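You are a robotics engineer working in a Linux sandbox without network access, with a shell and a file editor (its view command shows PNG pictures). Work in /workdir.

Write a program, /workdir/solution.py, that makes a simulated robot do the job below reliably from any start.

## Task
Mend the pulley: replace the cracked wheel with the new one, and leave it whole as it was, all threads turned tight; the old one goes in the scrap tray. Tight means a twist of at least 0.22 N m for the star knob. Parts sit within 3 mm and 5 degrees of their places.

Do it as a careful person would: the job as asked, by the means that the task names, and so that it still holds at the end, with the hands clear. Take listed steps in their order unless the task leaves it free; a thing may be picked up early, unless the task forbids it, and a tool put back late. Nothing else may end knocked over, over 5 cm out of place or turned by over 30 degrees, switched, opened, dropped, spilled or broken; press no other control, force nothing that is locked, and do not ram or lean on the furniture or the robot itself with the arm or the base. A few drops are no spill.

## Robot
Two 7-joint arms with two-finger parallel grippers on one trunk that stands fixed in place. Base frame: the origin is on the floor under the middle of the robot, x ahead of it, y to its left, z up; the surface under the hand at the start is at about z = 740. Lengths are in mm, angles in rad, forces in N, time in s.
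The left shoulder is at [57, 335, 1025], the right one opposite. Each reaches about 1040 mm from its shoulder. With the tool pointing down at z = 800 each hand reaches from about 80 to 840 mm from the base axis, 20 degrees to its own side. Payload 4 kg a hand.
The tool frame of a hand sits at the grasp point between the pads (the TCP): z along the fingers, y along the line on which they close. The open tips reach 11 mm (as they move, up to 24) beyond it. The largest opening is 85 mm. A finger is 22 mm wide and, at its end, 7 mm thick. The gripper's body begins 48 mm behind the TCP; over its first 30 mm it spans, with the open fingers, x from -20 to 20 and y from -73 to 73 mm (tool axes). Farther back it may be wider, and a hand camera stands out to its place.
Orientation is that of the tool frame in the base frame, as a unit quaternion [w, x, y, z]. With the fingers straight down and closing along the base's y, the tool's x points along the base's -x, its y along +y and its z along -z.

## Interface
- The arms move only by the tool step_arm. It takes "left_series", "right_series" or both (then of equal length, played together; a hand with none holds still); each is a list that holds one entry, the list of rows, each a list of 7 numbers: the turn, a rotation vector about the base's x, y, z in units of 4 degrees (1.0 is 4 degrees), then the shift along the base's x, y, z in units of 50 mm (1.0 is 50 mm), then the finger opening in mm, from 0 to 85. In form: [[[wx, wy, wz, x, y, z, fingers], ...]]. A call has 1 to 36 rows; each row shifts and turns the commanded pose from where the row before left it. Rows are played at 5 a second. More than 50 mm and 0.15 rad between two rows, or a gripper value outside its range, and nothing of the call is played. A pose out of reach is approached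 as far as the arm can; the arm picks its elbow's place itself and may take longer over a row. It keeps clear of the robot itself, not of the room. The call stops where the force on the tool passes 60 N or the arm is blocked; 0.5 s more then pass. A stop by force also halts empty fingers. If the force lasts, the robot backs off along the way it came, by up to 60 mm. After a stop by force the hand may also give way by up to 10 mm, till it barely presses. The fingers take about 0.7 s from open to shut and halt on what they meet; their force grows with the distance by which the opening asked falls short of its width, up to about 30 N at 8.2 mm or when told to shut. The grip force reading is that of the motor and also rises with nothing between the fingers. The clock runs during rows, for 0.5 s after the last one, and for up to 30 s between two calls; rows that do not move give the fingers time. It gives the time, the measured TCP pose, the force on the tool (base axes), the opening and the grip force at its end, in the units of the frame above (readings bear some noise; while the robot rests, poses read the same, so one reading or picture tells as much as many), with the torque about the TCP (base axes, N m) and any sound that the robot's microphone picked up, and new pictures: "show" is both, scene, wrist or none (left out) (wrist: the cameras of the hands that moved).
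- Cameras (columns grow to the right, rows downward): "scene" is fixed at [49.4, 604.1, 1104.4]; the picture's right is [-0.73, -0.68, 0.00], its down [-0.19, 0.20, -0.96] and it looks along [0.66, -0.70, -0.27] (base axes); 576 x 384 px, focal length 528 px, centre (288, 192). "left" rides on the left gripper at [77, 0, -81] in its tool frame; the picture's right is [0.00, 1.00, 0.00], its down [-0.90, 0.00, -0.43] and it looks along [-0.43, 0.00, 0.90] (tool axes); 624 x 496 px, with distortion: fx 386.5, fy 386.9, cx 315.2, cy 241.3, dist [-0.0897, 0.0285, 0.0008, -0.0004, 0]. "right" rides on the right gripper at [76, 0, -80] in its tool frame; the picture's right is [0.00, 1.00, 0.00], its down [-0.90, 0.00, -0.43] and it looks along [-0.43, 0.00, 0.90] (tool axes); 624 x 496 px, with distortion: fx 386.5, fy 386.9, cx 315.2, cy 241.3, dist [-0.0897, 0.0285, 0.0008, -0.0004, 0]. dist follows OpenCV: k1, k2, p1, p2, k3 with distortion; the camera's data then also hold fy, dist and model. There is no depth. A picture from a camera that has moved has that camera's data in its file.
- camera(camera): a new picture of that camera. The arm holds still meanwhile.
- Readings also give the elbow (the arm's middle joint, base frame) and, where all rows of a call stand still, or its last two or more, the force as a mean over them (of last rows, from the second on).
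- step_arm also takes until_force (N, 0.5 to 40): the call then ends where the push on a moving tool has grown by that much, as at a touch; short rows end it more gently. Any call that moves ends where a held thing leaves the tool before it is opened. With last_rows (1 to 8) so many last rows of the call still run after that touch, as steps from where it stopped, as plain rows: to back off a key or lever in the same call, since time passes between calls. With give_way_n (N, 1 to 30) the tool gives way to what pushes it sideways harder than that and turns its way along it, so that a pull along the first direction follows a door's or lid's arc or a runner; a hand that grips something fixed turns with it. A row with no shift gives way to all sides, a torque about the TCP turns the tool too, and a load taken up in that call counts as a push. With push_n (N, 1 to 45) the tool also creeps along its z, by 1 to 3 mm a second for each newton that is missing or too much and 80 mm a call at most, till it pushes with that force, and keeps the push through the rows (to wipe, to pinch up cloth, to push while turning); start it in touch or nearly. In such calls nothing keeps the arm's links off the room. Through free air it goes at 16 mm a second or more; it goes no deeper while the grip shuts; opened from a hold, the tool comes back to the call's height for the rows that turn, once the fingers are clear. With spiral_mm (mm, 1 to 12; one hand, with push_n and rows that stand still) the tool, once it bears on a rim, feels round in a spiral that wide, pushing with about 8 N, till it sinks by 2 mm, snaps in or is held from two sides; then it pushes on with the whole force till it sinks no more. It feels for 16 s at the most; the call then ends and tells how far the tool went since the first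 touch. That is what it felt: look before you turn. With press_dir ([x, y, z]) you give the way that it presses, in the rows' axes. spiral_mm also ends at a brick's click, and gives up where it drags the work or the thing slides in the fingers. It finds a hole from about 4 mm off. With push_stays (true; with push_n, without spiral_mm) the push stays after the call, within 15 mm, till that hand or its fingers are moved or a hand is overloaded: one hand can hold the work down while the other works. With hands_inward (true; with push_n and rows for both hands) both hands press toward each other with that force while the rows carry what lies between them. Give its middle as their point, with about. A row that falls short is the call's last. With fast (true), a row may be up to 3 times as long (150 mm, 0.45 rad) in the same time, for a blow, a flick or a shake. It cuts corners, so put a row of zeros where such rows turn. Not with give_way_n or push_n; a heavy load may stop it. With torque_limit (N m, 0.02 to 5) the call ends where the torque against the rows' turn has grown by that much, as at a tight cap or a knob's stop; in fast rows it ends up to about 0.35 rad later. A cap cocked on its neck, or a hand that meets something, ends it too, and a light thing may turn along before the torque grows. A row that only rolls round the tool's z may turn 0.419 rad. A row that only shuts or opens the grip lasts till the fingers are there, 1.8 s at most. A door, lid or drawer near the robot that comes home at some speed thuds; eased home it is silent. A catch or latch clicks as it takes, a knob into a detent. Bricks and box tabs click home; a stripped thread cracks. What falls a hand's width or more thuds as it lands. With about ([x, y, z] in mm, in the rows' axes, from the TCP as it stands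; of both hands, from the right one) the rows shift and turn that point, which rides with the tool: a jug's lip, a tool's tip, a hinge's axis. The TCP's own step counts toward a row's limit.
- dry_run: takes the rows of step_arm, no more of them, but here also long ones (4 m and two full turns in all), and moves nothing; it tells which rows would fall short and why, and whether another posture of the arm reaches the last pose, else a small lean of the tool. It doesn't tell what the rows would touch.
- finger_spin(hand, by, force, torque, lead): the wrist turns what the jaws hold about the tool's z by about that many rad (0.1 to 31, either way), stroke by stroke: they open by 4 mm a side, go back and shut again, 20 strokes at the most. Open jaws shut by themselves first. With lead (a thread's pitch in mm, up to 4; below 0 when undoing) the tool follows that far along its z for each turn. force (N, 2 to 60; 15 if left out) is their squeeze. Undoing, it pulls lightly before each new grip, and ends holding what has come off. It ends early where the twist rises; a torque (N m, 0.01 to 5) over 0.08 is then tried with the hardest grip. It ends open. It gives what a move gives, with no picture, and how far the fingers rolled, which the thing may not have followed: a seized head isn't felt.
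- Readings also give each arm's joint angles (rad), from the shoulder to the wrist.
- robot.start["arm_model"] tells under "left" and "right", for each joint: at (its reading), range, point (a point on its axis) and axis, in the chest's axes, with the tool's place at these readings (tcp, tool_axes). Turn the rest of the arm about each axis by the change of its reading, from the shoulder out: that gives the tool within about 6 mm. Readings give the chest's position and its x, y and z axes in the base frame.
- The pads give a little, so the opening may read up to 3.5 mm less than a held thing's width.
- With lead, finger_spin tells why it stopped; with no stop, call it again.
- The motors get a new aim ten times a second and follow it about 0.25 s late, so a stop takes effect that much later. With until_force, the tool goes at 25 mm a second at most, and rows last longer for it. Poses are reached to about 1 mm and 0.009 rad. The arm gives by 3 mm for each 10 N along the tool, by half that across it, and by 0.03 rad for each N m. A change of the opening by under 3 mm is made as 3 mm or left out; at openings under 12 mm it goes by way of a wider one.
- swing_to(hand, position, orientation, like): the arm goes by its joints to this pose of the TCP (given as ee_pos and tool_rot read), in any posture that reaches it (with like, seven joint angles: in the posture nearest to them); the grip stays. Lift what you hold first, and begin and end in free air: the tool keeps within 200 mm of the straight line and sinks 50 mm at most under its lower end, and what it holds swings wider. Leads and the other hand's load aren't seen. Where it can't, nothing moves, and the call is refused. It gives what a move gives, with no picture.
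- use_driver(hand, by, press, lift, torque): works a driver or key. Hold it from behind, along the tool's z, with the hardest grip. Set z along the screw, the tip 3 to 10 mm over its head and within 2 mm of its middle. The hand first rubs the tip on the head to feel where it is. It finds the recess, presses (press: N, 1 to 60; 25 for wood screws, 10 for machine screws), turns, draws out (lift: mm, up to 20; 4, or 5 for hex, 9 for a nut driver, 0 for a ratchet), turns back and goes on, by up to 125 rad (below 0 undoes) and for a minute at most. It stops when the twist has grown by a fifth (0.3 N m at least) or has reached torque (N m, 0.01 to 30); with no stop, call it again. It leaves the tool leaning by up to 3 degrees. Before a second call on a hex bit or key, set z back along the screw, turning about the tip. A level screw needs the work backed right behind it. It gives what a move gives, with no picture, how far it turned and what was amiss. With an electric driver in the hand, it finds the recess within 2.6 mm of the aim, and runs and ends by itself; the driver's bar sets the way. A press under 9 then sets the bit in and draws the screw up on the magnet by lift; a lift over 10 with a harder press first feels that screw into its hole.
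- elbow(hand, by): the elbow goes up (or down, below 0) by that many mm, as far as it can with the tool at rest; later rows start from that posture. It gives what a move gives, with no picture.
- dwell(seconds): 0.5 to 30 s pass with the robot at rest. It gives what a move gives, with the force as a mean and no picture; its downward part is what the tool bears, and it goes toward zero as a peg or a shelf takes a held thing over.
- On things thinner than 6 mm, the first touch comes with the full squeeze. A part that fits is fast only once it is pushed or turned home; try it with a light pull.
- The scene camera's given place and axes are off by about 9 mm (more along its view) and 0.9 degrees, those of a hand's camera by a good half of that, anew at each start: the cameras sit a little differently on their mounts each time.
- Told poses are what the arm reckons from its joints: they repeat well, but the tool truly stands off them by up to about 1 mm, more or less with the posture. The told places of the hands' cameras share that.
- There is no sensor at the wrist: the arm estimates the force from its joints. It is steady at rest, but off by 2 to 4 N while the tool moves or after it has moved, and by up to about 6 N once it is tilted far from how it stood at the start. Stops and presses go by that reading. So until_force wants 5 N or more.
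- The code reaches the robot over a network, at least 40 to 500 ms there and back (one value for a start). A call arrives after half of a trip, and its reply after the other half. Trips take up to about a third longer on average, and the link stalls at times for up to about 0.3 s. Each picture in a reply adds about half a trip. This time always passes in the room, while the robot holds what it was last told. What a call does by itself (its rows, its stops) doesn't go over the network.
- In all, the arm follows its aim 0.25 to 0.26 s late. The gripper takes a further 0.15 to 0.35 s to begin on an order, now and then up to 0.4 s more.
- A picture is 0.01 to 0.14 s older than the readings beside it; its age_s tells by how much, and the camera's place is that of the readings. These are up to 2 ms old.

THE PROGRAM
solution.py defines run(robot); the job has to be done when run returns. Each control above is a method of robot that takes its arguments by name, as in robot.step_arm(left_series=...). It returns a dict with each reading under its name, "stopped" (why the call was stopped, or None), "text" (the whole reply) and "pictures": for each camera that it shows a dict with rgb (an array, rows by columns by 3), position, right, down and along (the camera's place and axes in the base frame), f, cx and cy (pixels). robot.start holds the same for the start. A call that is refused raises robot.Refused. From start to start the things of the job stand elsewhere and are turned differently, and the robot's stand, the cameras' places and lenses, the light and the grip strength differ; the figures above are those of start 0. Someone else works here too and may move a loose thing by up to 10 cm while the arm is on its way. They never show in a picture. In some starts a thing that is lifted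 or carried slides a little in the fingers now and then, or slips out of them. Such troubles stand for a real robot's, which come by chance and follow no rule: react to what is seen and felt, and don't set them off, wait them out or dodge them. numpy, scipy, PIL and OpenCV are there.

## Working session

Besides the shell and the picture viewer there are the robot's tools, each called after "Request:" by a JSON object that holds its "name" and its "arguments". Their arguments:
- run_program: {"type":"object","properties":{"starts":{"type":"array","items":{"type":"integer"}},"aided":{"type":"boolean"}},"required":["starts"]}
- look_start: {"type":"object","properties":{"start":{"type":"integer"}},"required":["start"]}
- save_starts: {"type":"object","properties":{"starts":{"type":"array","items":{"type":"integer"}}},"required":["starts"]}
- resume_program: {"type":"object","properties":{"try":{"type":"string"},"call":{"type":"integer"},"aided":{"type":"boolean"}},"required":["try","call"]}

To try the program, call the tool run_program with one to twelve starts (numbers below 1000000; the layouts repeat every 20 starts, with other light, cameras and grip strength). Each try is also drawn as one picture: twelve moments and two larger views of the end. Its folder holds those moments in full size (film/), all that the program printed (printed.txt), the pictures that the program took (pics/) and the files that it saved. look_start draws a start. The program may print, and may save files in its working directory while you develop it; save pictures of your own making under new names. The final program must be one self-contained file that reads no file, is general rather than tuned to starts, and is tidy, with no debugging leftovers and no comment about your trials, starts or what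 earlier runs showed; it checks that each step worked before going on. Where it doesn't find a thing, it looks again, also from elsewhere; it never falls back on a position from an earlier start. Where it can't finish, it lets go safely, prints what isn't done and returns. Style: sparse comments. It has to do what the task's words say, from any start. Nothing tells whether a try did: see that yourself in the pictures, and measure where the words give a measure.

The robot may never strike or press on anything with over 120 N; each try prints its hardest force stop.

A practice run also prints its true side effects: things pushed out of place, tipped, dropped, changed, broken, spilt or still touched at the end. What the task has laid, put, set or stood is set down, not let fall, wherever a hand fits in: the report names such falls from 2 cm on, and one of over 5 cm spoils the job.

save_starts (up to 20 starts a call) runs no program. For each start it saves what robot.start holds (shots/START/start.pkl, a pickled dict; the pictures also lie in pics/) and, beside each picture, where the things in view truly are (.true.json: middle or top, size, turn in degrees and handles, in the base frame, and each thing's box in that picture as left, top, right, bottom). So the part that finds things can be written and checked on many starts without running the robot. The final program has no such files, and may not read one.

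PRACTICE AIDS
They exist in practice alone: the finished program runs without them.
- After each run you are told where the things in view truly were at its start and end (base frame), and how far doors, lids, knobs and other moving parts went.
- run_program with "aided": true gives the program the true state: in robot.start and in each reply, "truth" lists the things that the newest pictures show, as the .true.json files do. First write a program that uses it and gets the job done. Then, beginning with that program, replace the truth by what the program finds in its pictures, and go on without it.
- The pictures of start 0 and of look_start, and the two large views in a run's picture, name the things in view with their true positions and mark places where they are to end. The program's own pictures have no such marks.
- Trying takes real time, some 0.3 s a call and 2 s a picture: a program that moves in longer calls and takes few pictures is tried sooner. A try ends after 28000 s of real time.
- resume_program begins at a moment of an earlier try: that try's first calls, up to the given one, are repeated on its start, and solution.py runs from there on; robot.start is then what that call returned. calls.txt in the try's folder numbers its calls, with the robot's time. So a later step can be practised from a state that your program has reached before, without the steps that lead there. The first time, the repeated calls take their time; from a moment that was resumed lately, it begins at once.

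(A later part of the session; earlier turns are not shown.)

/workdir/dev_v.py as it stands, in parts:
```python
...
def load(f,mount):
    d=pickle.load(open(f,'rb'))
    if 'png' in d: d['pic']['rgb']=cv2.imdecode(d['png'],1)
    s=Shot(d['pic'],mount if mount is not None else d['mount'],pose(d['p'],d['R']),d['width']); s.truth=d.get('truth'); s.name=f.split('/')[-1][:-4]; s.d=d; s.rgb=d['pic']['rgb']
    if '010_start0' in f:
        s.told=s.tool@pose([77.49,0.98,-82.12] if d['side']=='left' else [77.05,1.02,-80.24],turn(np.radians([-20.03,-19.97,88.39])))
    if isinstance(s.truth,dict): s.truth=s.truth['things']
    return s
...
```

View /workdir/view/a.png

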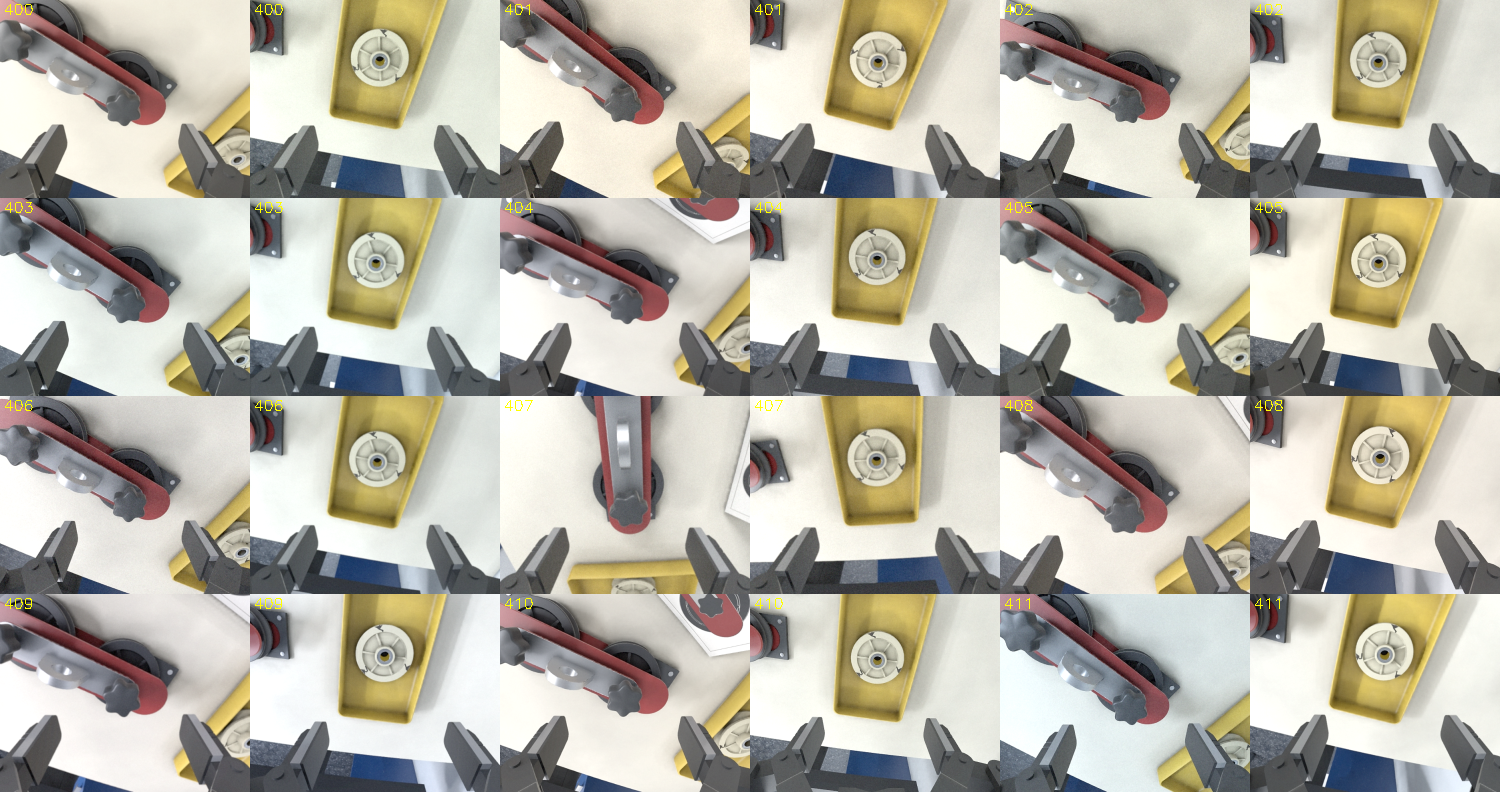

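Request:
{"name": "run_program", "arguments": {"starts": [412,413,414,415,416,417,418,419,431,435,436,437]}}

```text
start 412: the program ran to its end; ended at 1389 s after 715 calls; force stops 0; side effects: none; picture: runs/030_start412/film.png
truly, at the start (base frame, mm): side plate middle [645.0, 40.0, 796.0], turned -90.0 degrees; hanger middle [645.0, 40.0, 824.0], turned -90.0 degrees; wheel middle [645.0, 98.0, 764.0], turned -90.0 degrees; spacer middle [645.0, 98.0, 798.0], turned -90.0 degrees; wheel middle [576.0, 327.0, 756.0], turned -179.0 degrees; spacer middle [645.0, -18.0, 798.0], turned -90.0 degrees; star knob middle [645.0, 98.0, 819.0], turned -90.0 degrees; star knob middle [645.0, -18.0, 819.0], turned -90.0 degrees; cracked wheel middle [645.0, -18.0, 764.0], turned -90.0 degrees; scrap tray top [640.0, -250.0, 744.0], turned -90.0 degrees; scrap tray middle [640.0, -250.0, 757.0], turned -90.0 degrees; pulley frame middle [645.0, 40.0, 780.0], turned -90.0 degrees
truly, at the end (base frame, mm): side plate middle [646.0, 40.0, 796.0], turned -91.0 degrees; hanger middle [646.0, 40.0, 824.0], turned -91.0 degrees; wheel middle [645.0, 98.0, 764.0], turned -90.0 degrees; wheel middle [645.0, -18.0, 764.0], turned 162.0 degrees; star knob middle [646.0, 98.0, 819.0], turned -115.0 degrees; star knob middle [645.0, -18.0, 818.0], turned 118.0 degrees; cracked wheel middle [641.0, -250.0, 760.0], turned -90.0 degrees; scrap tray top [640.0, -250.0, 744.0], turned -90.0 degrees; locking comb middle [560.0, 495.0, 763.0], turned 0.0 degrees; scrap tray middle [640.0, -250.0, 757.0], turned -90.0 degrees

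start 413: the program ran to its end; ended at 1507 s after 822 calls; force stops 0; side effects: none; picture: runs/030_start413/film.png
truly, at the start (base frame, mm): side plate middle [595.0, 40.0, 796.0], turned -90.0 degrees; hanger middle [595.0, 40.0, 824.0], turned -90.0 degrees; wheel middle [595.0, 98.0, 764.0], turned -90.0 degrees; spacer middle [595.0, 98.0, 798.0], turned -90.0 degrees; wheel middle [621.0, 374.0, 756.0], turned -106.0 degrees; spacer middle [595.0, -18.0, 798.0], turned -90.0 degrees; star knob middle [595.0, 98.0, 819.0], turned -90.0 degrees; star knob middle [595.0, -18.0, 819.0], turned -90.0 degrees; cracked wheel middle [595.0, -18.0, 764.0], turned -90.0 degrees; scrap tray top [590.0, -250.0, 744.0], turned -90.0 degrees; scrap tray middle [590.0, -250.0, 757.0], turned -90.0 degrees; pulley frame middle [595.0, 40.0, 780.0], turned -90.0 degrees
truly, at the end (base frame, mm): side plate middle [594.0, 41.0, 796.0], turned -90.0 degrees; hanger middle [595.0, 41.0, 824.0], turned -90.0 degrees; wheel middle [595.0, 99.0, 764.0], turned -90.0 degrees; wheel middle [594.0, -17.0, 764.0], turned -108.0 degrees; star knob middle [595.0, 99.0, 819.0], turned -116.0 degrees; star knob middle [594.0, -17.0, 818.0], turned 34.0 degrees; cracked wheel middle [590.0, -250.0, 760.0], turned -90.0 degrees; scrap tray top [590.0, -250.0, 744.0], turned -90.0 degrees; locking comb middle [510.0, 495.0, 763.0], turned 0.0 degrees; scrap tray middle [590.0, -250.0, 757.0], turned -90.0 degrees
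Trying again: the star knob is not where it was.

start 414: the program ran to its end; ended at 1845 s after 832 calls; force stops 0; side effects: none; picture: runs/030_start414/film.png
truly, at the start (base frame, mm): side plate middle [695.0, 140.0, 796.0], turned -90.0 degrees; hanger middle [695.0, 140.0, 824.0], turned -90.0 degrees; wheel middle [695.0, 198.0, 764.0], turned -90.0 degrees; spacer middle [695.0, 198.0, 798.0], turned -90.0 degrees; wheel middle [567.0, 398.0, 756.0], turned -96.0 degrees; spacer middle [695.0, 82.0, 798.0], turned -90.0 degrees; star knob middle [695.0, 198.0, 819.0], turned -90.0 degrees; star knob middle [695.0, 82.0, 819.0], turned -90.0 degrees; cracked wheel middle [695.0, 82.0, 764.0], turned -90.0 degrees; scrap tray top [690.0, -150.0, 744.0], turned -90.0 degrees; scrap tray middle [690.0, -150.0, 757.0], turned -90.0 degrees; pulley frame middle [695.0, 140.0, 780.0], turned -90.0 degrees
truly, at the end (base frame, mm): side plate middle [696.0, 140.0, 796.0], turned -90.0 degrees; hanger middle [695.0, 140.0, 824.0], turned -90.0 degrees; wheel middle [695.0, 198.0, 764.0], turned -91.0 degrees; wheel middle [695.0, 83.0, 764.0], turned -115.0 degrees; star knob middle [695.0, 198.0, 819.0], turned -129.0 degrees; star knob middle [694.0, 82.0, 818.0], turned 38.0 degrees; cracked wheel middle [693.0, -152.0, 760.0], turned -117.0 degrees; scrap tray top [690.0, -150.0, 744.0], turned -90.0 degrees; locking comb middle [610.0, 595.0, 763.0], turned 0.0 degrees
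Trying again: the star knob slipped out of the fingers.
Trying again: something is in the way of the fingers.

start 415: the program ran to its end; ended at 1399 s after 758 calls; force stops 0; side effects: none; picture: runs/030_start415/film.png
truly, at the start (base frame, mm): side plate middle [695.0, -10.0, 796.0], turned -90.0 degrees; hanger middle [695.0, -10.0, 824.0], turned -90.0 degrees; wheel middle [695.0, 48.0, 764.0], turned -90.0 degrees; spacer middle [695.0, 48.0, 798.0], turned -90.0 degrees; wheel middle [758.0, 177.0, 756.0], turned 172.0 degrees; spacer middle [695.0, -68.0, 798.0], turned -90.0 degrees; star knob middle [695.0, 48.0, 819.0], turned -90.0 degrees; star knob middle [695.0, -68.0, 819.0], turned -90.0 degrees; cracked wheel middle [695.0, -68.0, 764.0], turned -90.0 degrees; scrap tray top [690.0, -300.0, 744.0], turned -90.0 degrees; locking comb middle [610.0, 445.0, 763.0], turned 0.0 degrees; pulley frame middle [695.0, -10.0, 780.0], turned -90.0 degrees; scrap tray middle [690.0, -300.0, 757.0], turned -90.0 degrees
truly, at the end (base frame, mm): side plate middle [695.0, -9.0, 796.0], turned -91.0 degrees; hanger middle [695.0, -9.0, 824.0], turned -90.0 degrees; wheel middle [695.0, 49.0, 764.0], turned -90.0 degrees; wheel middle [695.0, -67.0, 764.0], turned 153.0 degrees; star knob middle [695.0, 49.0, 819.0], turned -118.0 degrees; star knob middle [694.0, -67.0, 818.0], turned -165.0 degrees; cracked wheel middle [691.0, -300.0, 760.0], turned -90.0 degrees; scrap tray top [690.0, -300.0, 744.0], turned -90.0 degrees; locking comb middle [610.0, 445.0, 763.0], turned 0.0 degrees; scrap tray middle [690.0, -300.0, 757.0], turned -90.0 degrees

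start 416: the program ran to its end; ended at 1348 s after 784 calls; force stops 0; side effects: none; picture: runs/030_start416/film.png
truly, at the start (base frame, mm): side plate middle [545.0, 40.0, 796.0], turned -90.0 degrees; hanger middle [545.0, 40.0, 824.0], turned -90.0 degrees; wheel middle [545.0, 98.0, 764.0], turned -90.0 degrees; spacer middle [545.0, 98.0, 798.0], turned -90.0 degrees; wheel middle [403.0, 172.0, 756.0], turned 77.0 degrees; spacer middle [545.0, -18.0, 798.0], turned -90.0 degrees; star knob middle [545.0, 98.0, 819.0], turned -90.0 degrees; star knob middle [545.0, -18.0, 819.0], turned -90.0 degrees; cracked wheel middle [545.0, -18.0, 764.0], turned -90.0 degrees; scrap tray top [540.0, -250.0, 744.0], turned -90.0 degrees; scrap tray middle [540.0, -250.0, 757.0], turned -90.0 degrees; pulley frame middle [545.0, 40.0, 780.0], turned -90.0 degrees; leaflet middle [707.0, 117.0, 873.0], turned -89.0 degrees; locking comb middle [460.0, 495.0, 763.0], turned 0.0 degrees
truly, at the end (base frame, mm): side plate middle [545.0, 40.0, 796.0], turned -90.0 degrees; hanger middle [544.0, 41.0, 824.0], turned -90.0 degrees; wheel middle [545.0, 99.0, 764.0], turned -90.0 degrees; spacer middle [545.0, 98.0, 798.0], turned -120.0 degrees; wheel middle [545.0, -17.0, 764.0], turned 70.0 degrees; spacer middle [545.0, -17.0, 798.0], turned -79.0 degrees; star knob middle [545.0, 99.0, 819.0], turned -141.0 degrees; star knob middle [544.0, -17.0, 818.0], turned 122.0 degrees; cracked wheel middle [541.0, -251.0, 760.0], turned -88.0 degrees; scrap tray top [540.0, -250.0, 744.0], turned -90.0 degrees; scrap tray middle [540.0, -250.0, 757.0], turned -90.0 degrees; leaflet middle [707.0, 117.0, 873.0], turned -89.0 degrees; pulley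 frame middle [545.0, 41.0, 780.0], turned -90.0 degrees

start 417: the program ran to its end; ended at 1339 s after 707 calls; force stops 0; side effects: none; picture: runs/030_start417/film.png
truly, at the start (base frame, mm): side plate middle [695.0, 40.0, 796.0], turned -90.0 degrees; hanger middle [695.0, 40.0, 824.0], turned -90.0 degrees; wheel middle [695.0, 98.0, 764.0], turned -90.0 degrees; spacer middle [695.0, 98.0, 798.0], turned -90.0 degrees; wheel middle [692.0, 289.0, 756.0], turned -6.0 degrees; spacer middle [695.0, -18.0, 798.0], turned -90.0 degrees; star knob middle [695.0, 98.0, 819.0], turned -90.0 degrees; star knob middle [695.0, -18.0, 819.0], turned -90.0 degrees; cracked wheel middle [695.0, -18.0, 764.0], turned -90.0 degrees; scrap tray top [690.0, -250.0, 744.0], turned -90.0 degrees; scrap tray middle [690.0, -250.0, 757.0], turned -90.0 degrees; pulley frame middle [695.0, 40.0, 780.0], turned -90.0 degrees; locking comb middle [610.0, 495.0, 763.0], turned 0.0 degrees; leaflet middle [892.0, 131.0, 873.0], turned -86.0 degrees
truly, at the end (base frame, mm): side plate middle [695.0, 40.0, 796.0], turned -90.0 degrees; hanger middle [696.0, 40.0, 824.0], turned -90.0 degrees; wheel middle [695.0, 98.0, 764.0], turned -91.0 degrees; spacer middle [695.0, 98.0, 798.0], turned -91.0 degrees; wheel middle [695.0, -18.0, 764.0], turned -160.0 degrees; spacer middle [695.0, -18.0, 798.0], turned -87.0 degrees; star knob middle [695.0, 98.0, 819.0], turned 165.0 degrees; star knob middle [694.0, -18.0, 818.0], turned -164.0 degrees; cracked wheel middle [692.0, -250.0, 760.0], turned -90.0 degrees; locking comb middle [610.0, 495.0, 763.0], turned 0.0 degrees; scrap tray middle [690.0, -250.0, 757.0], turned -90.0 degrees

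start 418: the program ran to its end; ended at 1366 s after 720 calls; force stops 0; side effects: none; picture: runs/030_start418/film.png
truly, at the start (base frame, mm): side plate middle [695.0, 140.0, 796.0], turned -90.0 degrees; hanger middle [695.0, 140.0, 824.0], turned -90.0 degrees; wheel middle [695.0, 198.0, 764.0], turned -90.0 degrees; spacer middle [695.0, 198.0, 798.0], turned -90.0 degrees; wheel middle [695.0, 402.0, 756.0], turned -35.0 degrees; spacer middle [695.0, 82.0, 798.0], turned -90.0 degrees; star knob middle [695.0, 198.0, 819.0], turned -90.0 degrees; star knob middle [695.0, 82.0, 819.0], turned -90.0 degrees; cracked wheel middle [695.0, 82.0, 764.0], turned -90.0 degrees; scrap tray top [690.0, -150.0, 744.0], turned -90.0 degrees; scrap tray middle [690.0, -150.0, 757.0], turned -90.0 degrees; pulley frame middle [695.0, 140.0, 780.0], turned -90.0 degrees
truly, at the end (base frame, mm): side plate middle [695.0, 140.0, 796.0], turned -90.0 degrees; hanger middle [696.0, 141.0, 824.0], turned -90.0 degrees; wheel middle [695.0, 199.0, 764.0], turned -90.0 degrees; spacer middle [695.0, 199.0, 798.0], turned -86.0 degrees; wheel middle [695.0, 83.0, 764.0], turned -23.0 degrees; spacer middle [695.0, 83.0, 798.0], turned -75.0 degrees; star knob middle [695.0, 199.0, 819.0], turned -112.0 degrees; star knob middle [695.0, 83.0, 818.0], turned 120.0 degrees; cracked wheel middle [690.0, -152.0, 760.0], turned -25.0 degrees; scrap tray top [690.0, -150.0, 744.0], turned -90.0 degrees; locking comb middle [610.0, 595.0, 763.0], turned 0.0 degrees

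start 419: the program ran to its end; ended at 1426 s after 726 calls; force stops 0; side effects: none; picture: runs/030_start419/film.png
truly, at the start (base frame, mm): side plate middle [595.0, 40.0, 796.0], turned -90.0 degrees; hanger middle [595.0, 40.0, 824.0], turned -90.0 degrees; wheel middle [595.0, 98.0, 764.0], turned -90.0 degrees; spacer middle [595.0, 98.0, 798.0], turned -90.0 degrees; wheel middle [609.0, 269.0, 756.0], turned -98.0 degrees; spacer middle [595.0, -18.0, 798.0], turned -90.0 degrees; star knob middle [595.0, 98.0, 819.0], turned -90.0 degrees; star knob middle [595.0, -18.0, 819.0], turned -90.0 degrees; cracked wheel middle [595.0, -18.0, 764.0], turned -90.0 degrees; scrap tray top [590.0, -250.0, 744.0], turned -90.0 degrees; scrap tray middle [590.0, -250.0, 757.0], turned -90.0 degrees; pulley frame middle [595.0, 40.0, 780.0], turned -90.0 degrees; locking comb middle [510.0, 495.0, 763.0], turned 0.0 degrees; leaflet middle [862.0, 87.0, 873.0], turned -93.0 degrees
truly, at the end (base frame, mm): side plate middle [595.0, 40.0, 796.0], turned -91.0 degrees; hanger middle [596.0, 40.0, 824.0], turned -90.0 degrees; wheel middle [595.0, 99.0, 764.0], turned -91.0 degrees; wheel middle [595.0, -18.0, 764.0], turned -87.0 degrees; star knob middle [595.0, 98.0, 819.0], turned -119.0 degrees; star knob middle [594.0, -18.0, 818.0], turned 106.0 degrees; cracked wheel middle [591.0, -249.0, 760.0], turned -90.0 degrees; scrap tray top [590.0, -250.0, 744.0], turned -90.0 degrees; scrap tray middle [590.0, -250.0, 757.0], turned -90.0 degrees

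start 431: the program ran to its end; ended at 1352 s after 754 calls; force stops 0; side effects: none; picture: runs/030_start431/film.png
truly, at the start (base frame, mm): side plate middle [695.0, 140.0, 796.0], turned -90.0 degrees; hanger middle [695.0, 140.0, 824.0], turned -90.0 degrees; wheel middle [695.0, 198.0, 764.0], turned -90.0 degrees; spacer middle [695.0, 198.0, 798.0], turned -90.0 degrees; wheel middle [874.0, 371.0, 756.0], turned -81.0 degrees; spacer middle [695.0, 82.0, 798.0], turned -90.0 degrees; star knob middle [695.0, 198.0, 819.0], turned -90.0 degrees; star knob middle [695.0, 82.0, 819.0], turned -90.0 degrees; cracked wheel middle [695.0, 82.0, 764.0], turned -90.0 degrees; scrap tray top [690.0, -150.0, 744.0], turned -90.0 degrees; scrap tray middle [690.0, -150.0, 757.0], turned -90.0 degrees; pulley frame middle [695.0, 140.0, 780.0], turned -90.0 degrees; locking comb middle [610.0, 595.0, 763.0], turned 0.0 degrees
truly, at the end (base frame, mm): side plate middle [695.0, 141.0, 796.0], turned -90.0 degrees; hanger middle [695.0, 141.0, 824.0], turned -90.0 degrees; wheel middle [695.0, 199.0, 764.0], turned -90.0 degrees; wheel middle [694.0, 83.0, 764.0], turned -44.0 degrees; star knob middle [695.0, 199.0, 819.0], turned -127.0 degrees; star knob middle [694.0, 83.0, 818.0], turned 118.0 degrees; cracked wheel middle [692.0, -151.0, 760.0], turned -116.0 degrees; scrap tray top [690.0, -150.0, 744.0], turned -90.0 degrees; locking comb middle [610.0, 595.0, 763.0], turned 0.0 degrees

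start 435: the program ran to its end; ended at 1774 s after 896 calls; force stops 0; side effects: none; picture: runs/030_start435/film.png
truly, at the start (base frame, mm): side plate middle [695.0, -10.0, 796.0], turned -90.0 degrees; hanger middle [695.0, -10.0, 824.0], turned -90.0 degrees; wheel middle [695.0, 48.0, 764.0], turned -90.0 degrees; spacer middle [695.0, 48.0, 798.0], turned -90.0 degrees; wheel middle [758.0, 177.0, 756.0], turned 172.0 degrees; spacer middle [695.0, -68.0, 798.0], turned -90.0 degrees; star knob middle [695.0, 48.0, 819.0], turned -90.0 degrees; star knob middle [695.0, -68.0, 819.0], turned -90.0 degrees; cracked wheel middle [695.0, -68.0, 764.0], turned -90.0 degrees; scrap tray top [690.0, -300.0, 744.0], turned -90.0 degrees; locking comb middle [610.0, 445.0, 763.0], turned 0.0 degrees; pulley frame middle [695.0, -10.0, 780.0], turned -90.0 degrees
truly, at the end (base frame, mm): side plate middle [695.0, -9.0, 796.0], turned -91.0 degrees; hanger middle [695.0, -9.0, 824.0], turned -91.0 degrees; wheel middle [695.0, 49.0, 764.0], turned -91.0 degrees; wheel middle [695.0, -67.0, 764.0], turned 152.0 degrees; star knob middle [695.0, 49.0, 819.0], turned -118.0 degrees; star knob middle [694.0, -67.0, 818.0], turned 117.0 degrees; cracked wheel middle [691.0, -300.0, 760.0], turned -106.0 degrees; scrap tray top [690.0, -300.0, 744.0], turned -90.0 degrees; locking comb middle [610.0, 445.0, 763.0], turned 0.0 degrees; scrap tray middle [690.0, -300.0, 757.0], turned -90.0 degrees
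Trying again: the thrust ring slipped out of the fingers.
Trying again: the fingers did not close on the part.
Trying again: the hanger slipped out of the fingers.
Trying again: the hanger slipped out of the fingers.
Trying again: the hanger slipped out of the fingers.

start 436: the program ran to its end; ended at 1354 s after 710 calls; force stops 0; side effects: none; picture: runs/030_start436/film.png
truly, at the start (base frame, mm): side plate middle [545.0, 40.0, 796.0], turned -90.0 degrees; hanger middle [545.0, 40.0, 824.0], turned -90.0 degrees; wheel middle [545.0, 98.0, 764.0], turned -90.0 degrees; spacer middle [545.0, 98.0, 798.0], turned -90.0 degrees; wheel middle [403.0, 172.0, 756.0], turned 77.0 degrees; spacer middle [545.0, -18.0, 798.0], turned -90.0 degrees; star knob middle [545.0, 98.0, 819.0], turned -90.0 degrees; star knob middle [545.0, -18.0, 819.0], turned -90.0 degrees; cracked wheel middle [545.0, -18.0, 764.0], turned -90.0 degrees; scrap tray top [540.0, -250.0, 744.0], turned -90.0 degrees; scrap tray middle [540.0, -250.0, 757.0], turned -90.0 degrees; pulley frame middle [545.0, 40.0, 780.0], turned -90.0 degrees; leaflet middle [707.0, 117.0, 873.0], turned -89.0 degrees; locking comb middle [460.0, 495.0, 763.0], turned 0.0 degrees
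truly, at the end (base frame, mm): side plate middle [545.0, 41.0, 796.0], turned -91.0 degrees; hanger middle [545.0, 41.0, 824.0], turned -90.0 degrees; wheel middle [545.0, 99.0, 764.0], turned -91.0 degrees; spacer middle [545.0, 99.0, 798.0], turned -90.0 degrees; wheel middle [544.0, -18.0, 764.0], turned 72.0 degrees; star knob middle [545.0, 99.0, 819.0], turned -128.0 degrees; star knob middle [544.0, -17.0, 818.0], turned 105.0 degrees; cracked wheel middle [541.0, -250.0, 760.0], turned -88.0 degrees; scrap tray top [540.0, -250.0, 744.0], turned -90.0 degrees; scrap tray middle [540.0, -250.0, 757.0], turned -90.0 degrees; leaflet middle [707.0, 117.0, 873.0], turned -89.0 degrees; pulley frame middle [545.0, 41.0, 780.0], turned -90.0 degrees

start 437: the program ran to its end; ended at 1533 s after 712 calls; force stops 0; side effects: none; picture: runs/030_start437/film.png
truly, at the start (base frame, mm): side plate middle [695.0, 40.0, 796.0], turned -90.0 degrees; hanger middle [695.0, 40.0, 824.0], turned -90.0 degrees; wheel middle [695.0, 98.0, 764.0], turned -90.0 degrees; spacer middle [695.0, 98.0, 798.0], turned -90.0 degrees; wheel middle [692.0, 289.0, 756.0], turned -6.0 degrees; spacer middle [695.0, -18.0, 798.0], turned -90.0 degrees; star knob middle [695.0, 98.0, 819.0], turned -90.0 degrees; star knob middle [695.0, -18.0, 819.0], turned -90.0 degrees; cracked wheel middle [695.0, -18.0, 764.0], turned -90.0 degrees; scrap tray top [690.0, -250.0, 744.0], turned -90.0 degrees; scrap tray middle [690.0, -250.0, 757.0], turned -90.0 degrees; pulley frame middle [695.0, 40.0, 780.0], turned -90.0 degrees; locking comb middle [610.0, 495.0, 763.0], turned 0.0 degrees; leaflet middle [892.0, 131.0, 873.0], turned -86.0 degrees
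truly, at the end (base frame, mm): side plate middle [695.0, 40.0, 796.0], turned -91.0 degrees; hanger middle [695.0, 40.0, 824.0], turned -90.0 degrees; wheel middle [695.0, 98.0, 764.0], turned -91.0 degrees; thrust ring middle [695.0, 98.0, 784.0], turned -91.0 degrees; spacer middle [696.0, 98.0, 798.0], turned -96.0 degrees; wheel middle [694.0, -18.0, 764.0], turned -160.0 degrees; spacer middle [695.0, -17.0, 798.0], turned -84.0 degrees; star knob middle [695.0, 98.0, 819.0], turned -123.0 degrees; star knob middle [694.0, -18.0, 818.0], turned 120.0 degrees; cracked wheel middle [691.0, -250.0, 760.0], turned -90.0 degrees; locking comb middle [610.0, 495.0, 763.0], turned 0.0 degrees; scrap tray middle [690.0, -250.0, 757.0], turned -90.0 degrees
```

```bash
cd /workdir; python3 - <<'E'
import glob,json,cv2,numpy as np
rows=[]
for run,(x,y) in {'029_start401':(695,82),'029_start402':(545,-18),'029_start405':(645,32),'030_start414':(695,82),'030_start435':(695,-68)}.items():
    fs=sorted(glob.glob(f'runs/{run}/pics/*.png'),key=lambda f:int(f.split('/')[-1].split('_')[0])); hits=[]
    for f in fs:
        if 'scene' in f: continue
        d=json.load(open(f[:-3]+'json')); R=np.array([d[k] for k in ('right','down','along')]); l=R@(np.array([x,y,789])-d['position'])
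        u=np.array([l[0]/l[2]*d['f']+d['cx'],l[1]/l[2]*d['f']+d['cy']]).astype(int)
        if 60<l[2]<220 and 110<u[0]<510 and 110<u[1]<385:
            im=cv2.imread(f).astype('f'); im=np.clip(im/np.percentile(im,95),0,1)**.7*255
            c=im[u[1]-110:u[1]+110,u[0]-110:u[0]+110].astype('u1'); m=c[70:150,70:150].astype('f')+1
            red=(m[...,2]/m[...,1]>1.4).mean(); yel=((m[...,0]/m[...,1]<.8)&(m[...,2]/m[...,1]<1.3)).mean()
            cv2.putText(c,run[-3:]+' '+f.split('/')[-1][:3],(3,14),0,.5,(0,255,255),1); hits.append((yel>.1,c))
    k=max(i for i,h in enumerate(hits) if h[0])
    last=cv2.resize(cv2.imread(fs[-1]),(277,220))
    rows.append(np.hstack([hits[k][1],hits[k+1][1],hits[k+5][1],hits[k+8][1],hits[-1][1],last]))
cv2.imwrite('view/a.png',np.vstack(rows))
E
cmp solution.py runs/030_start437/solution.py && cmp solution.py runs/029_start400/solution.py && echo same; cat runs/029_*/printed.txt runs/030_*/printed.txt | sort | uniq -c
```

```text
same
      1 Trying again: something is in the way of the fingers.
      2 Trying again: the fingers did not close on the part.
      4 Trying again: the hanger slipped out of the fingers.
      1 Trying again: the left arm was stopped: stopped in row 1 (left hand): the held thing left the tool; the commanded pose is now the measured one.
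      1 Trying again: the new wheel slipped out of the fingers.
      2 Trying again: the side plate slipped out of the fingers.
      1 Trying again: the star knob is not where it was.
      1 Trying again: the star knob slipped out of the fingers.
      3 Trying again: the thrust ring slipped out of the fingers.
```

View /workdir/view/a.png

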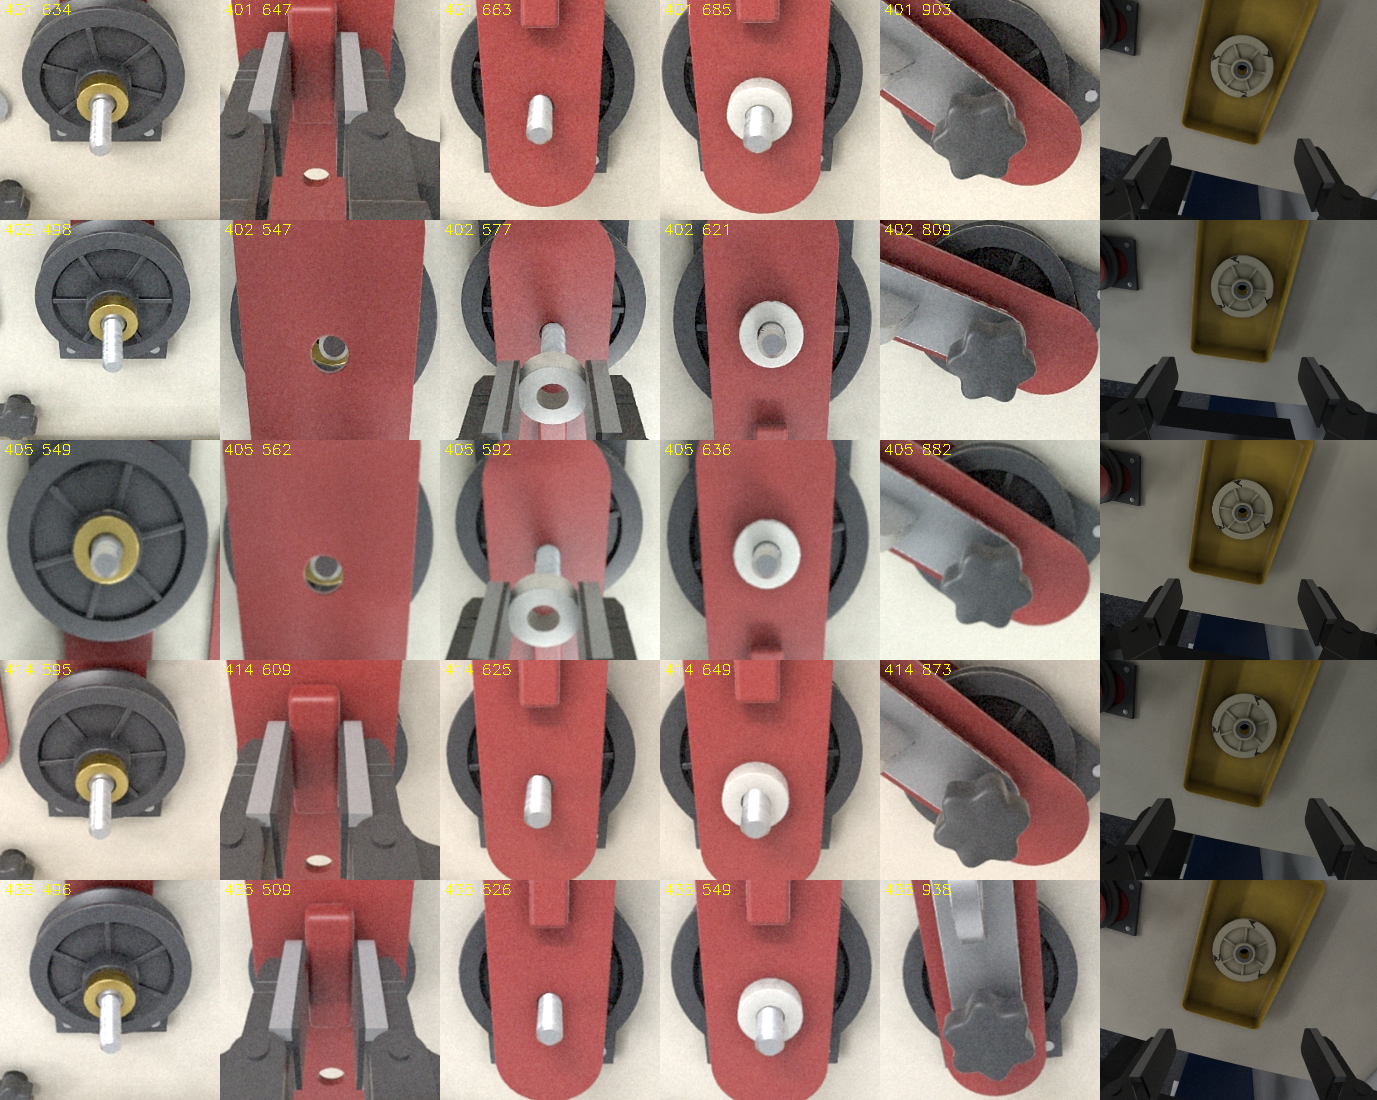

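```bash
cd /workdir; cmp solution.py solution_029.py && python3 -c "import solution; print(callable(solution.run))"; grep -c -E "open\(|pickle|truth|DEV|imwrite" solution.py; grep -n "#" solution.py | cut -c1-150
```

```text
True
0
26:# ---------------------------------------------------------------- poses
89:# ---------------------------------------------------------------- shapes
271:# ---------------------------------------------------------------- measuring in pictures
462:# ---------------------------------------------------------------- searching in pictures
542:# ---------------------------------------------------------------- arms
745:# ---------------------------------------------------------------- what lies where
753:# Where parts wait, before the pulley and toward their own end of it, so that none is carried over another.
1019:# ---------------------------------------------------------------- choosing grips
1021:# Height of the grip on the part, its width, how far the fingertips pass it, and its turns about the part's axis.
1169:# ---------------------------------------------------------------- the job
1181:    # -- getting about
1249:    # -- finding things
1373:    # -- telling where a part has got to
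1394:    # -- moving parts
1524:    # -- the star knobs
1585:    # -- all of it
```

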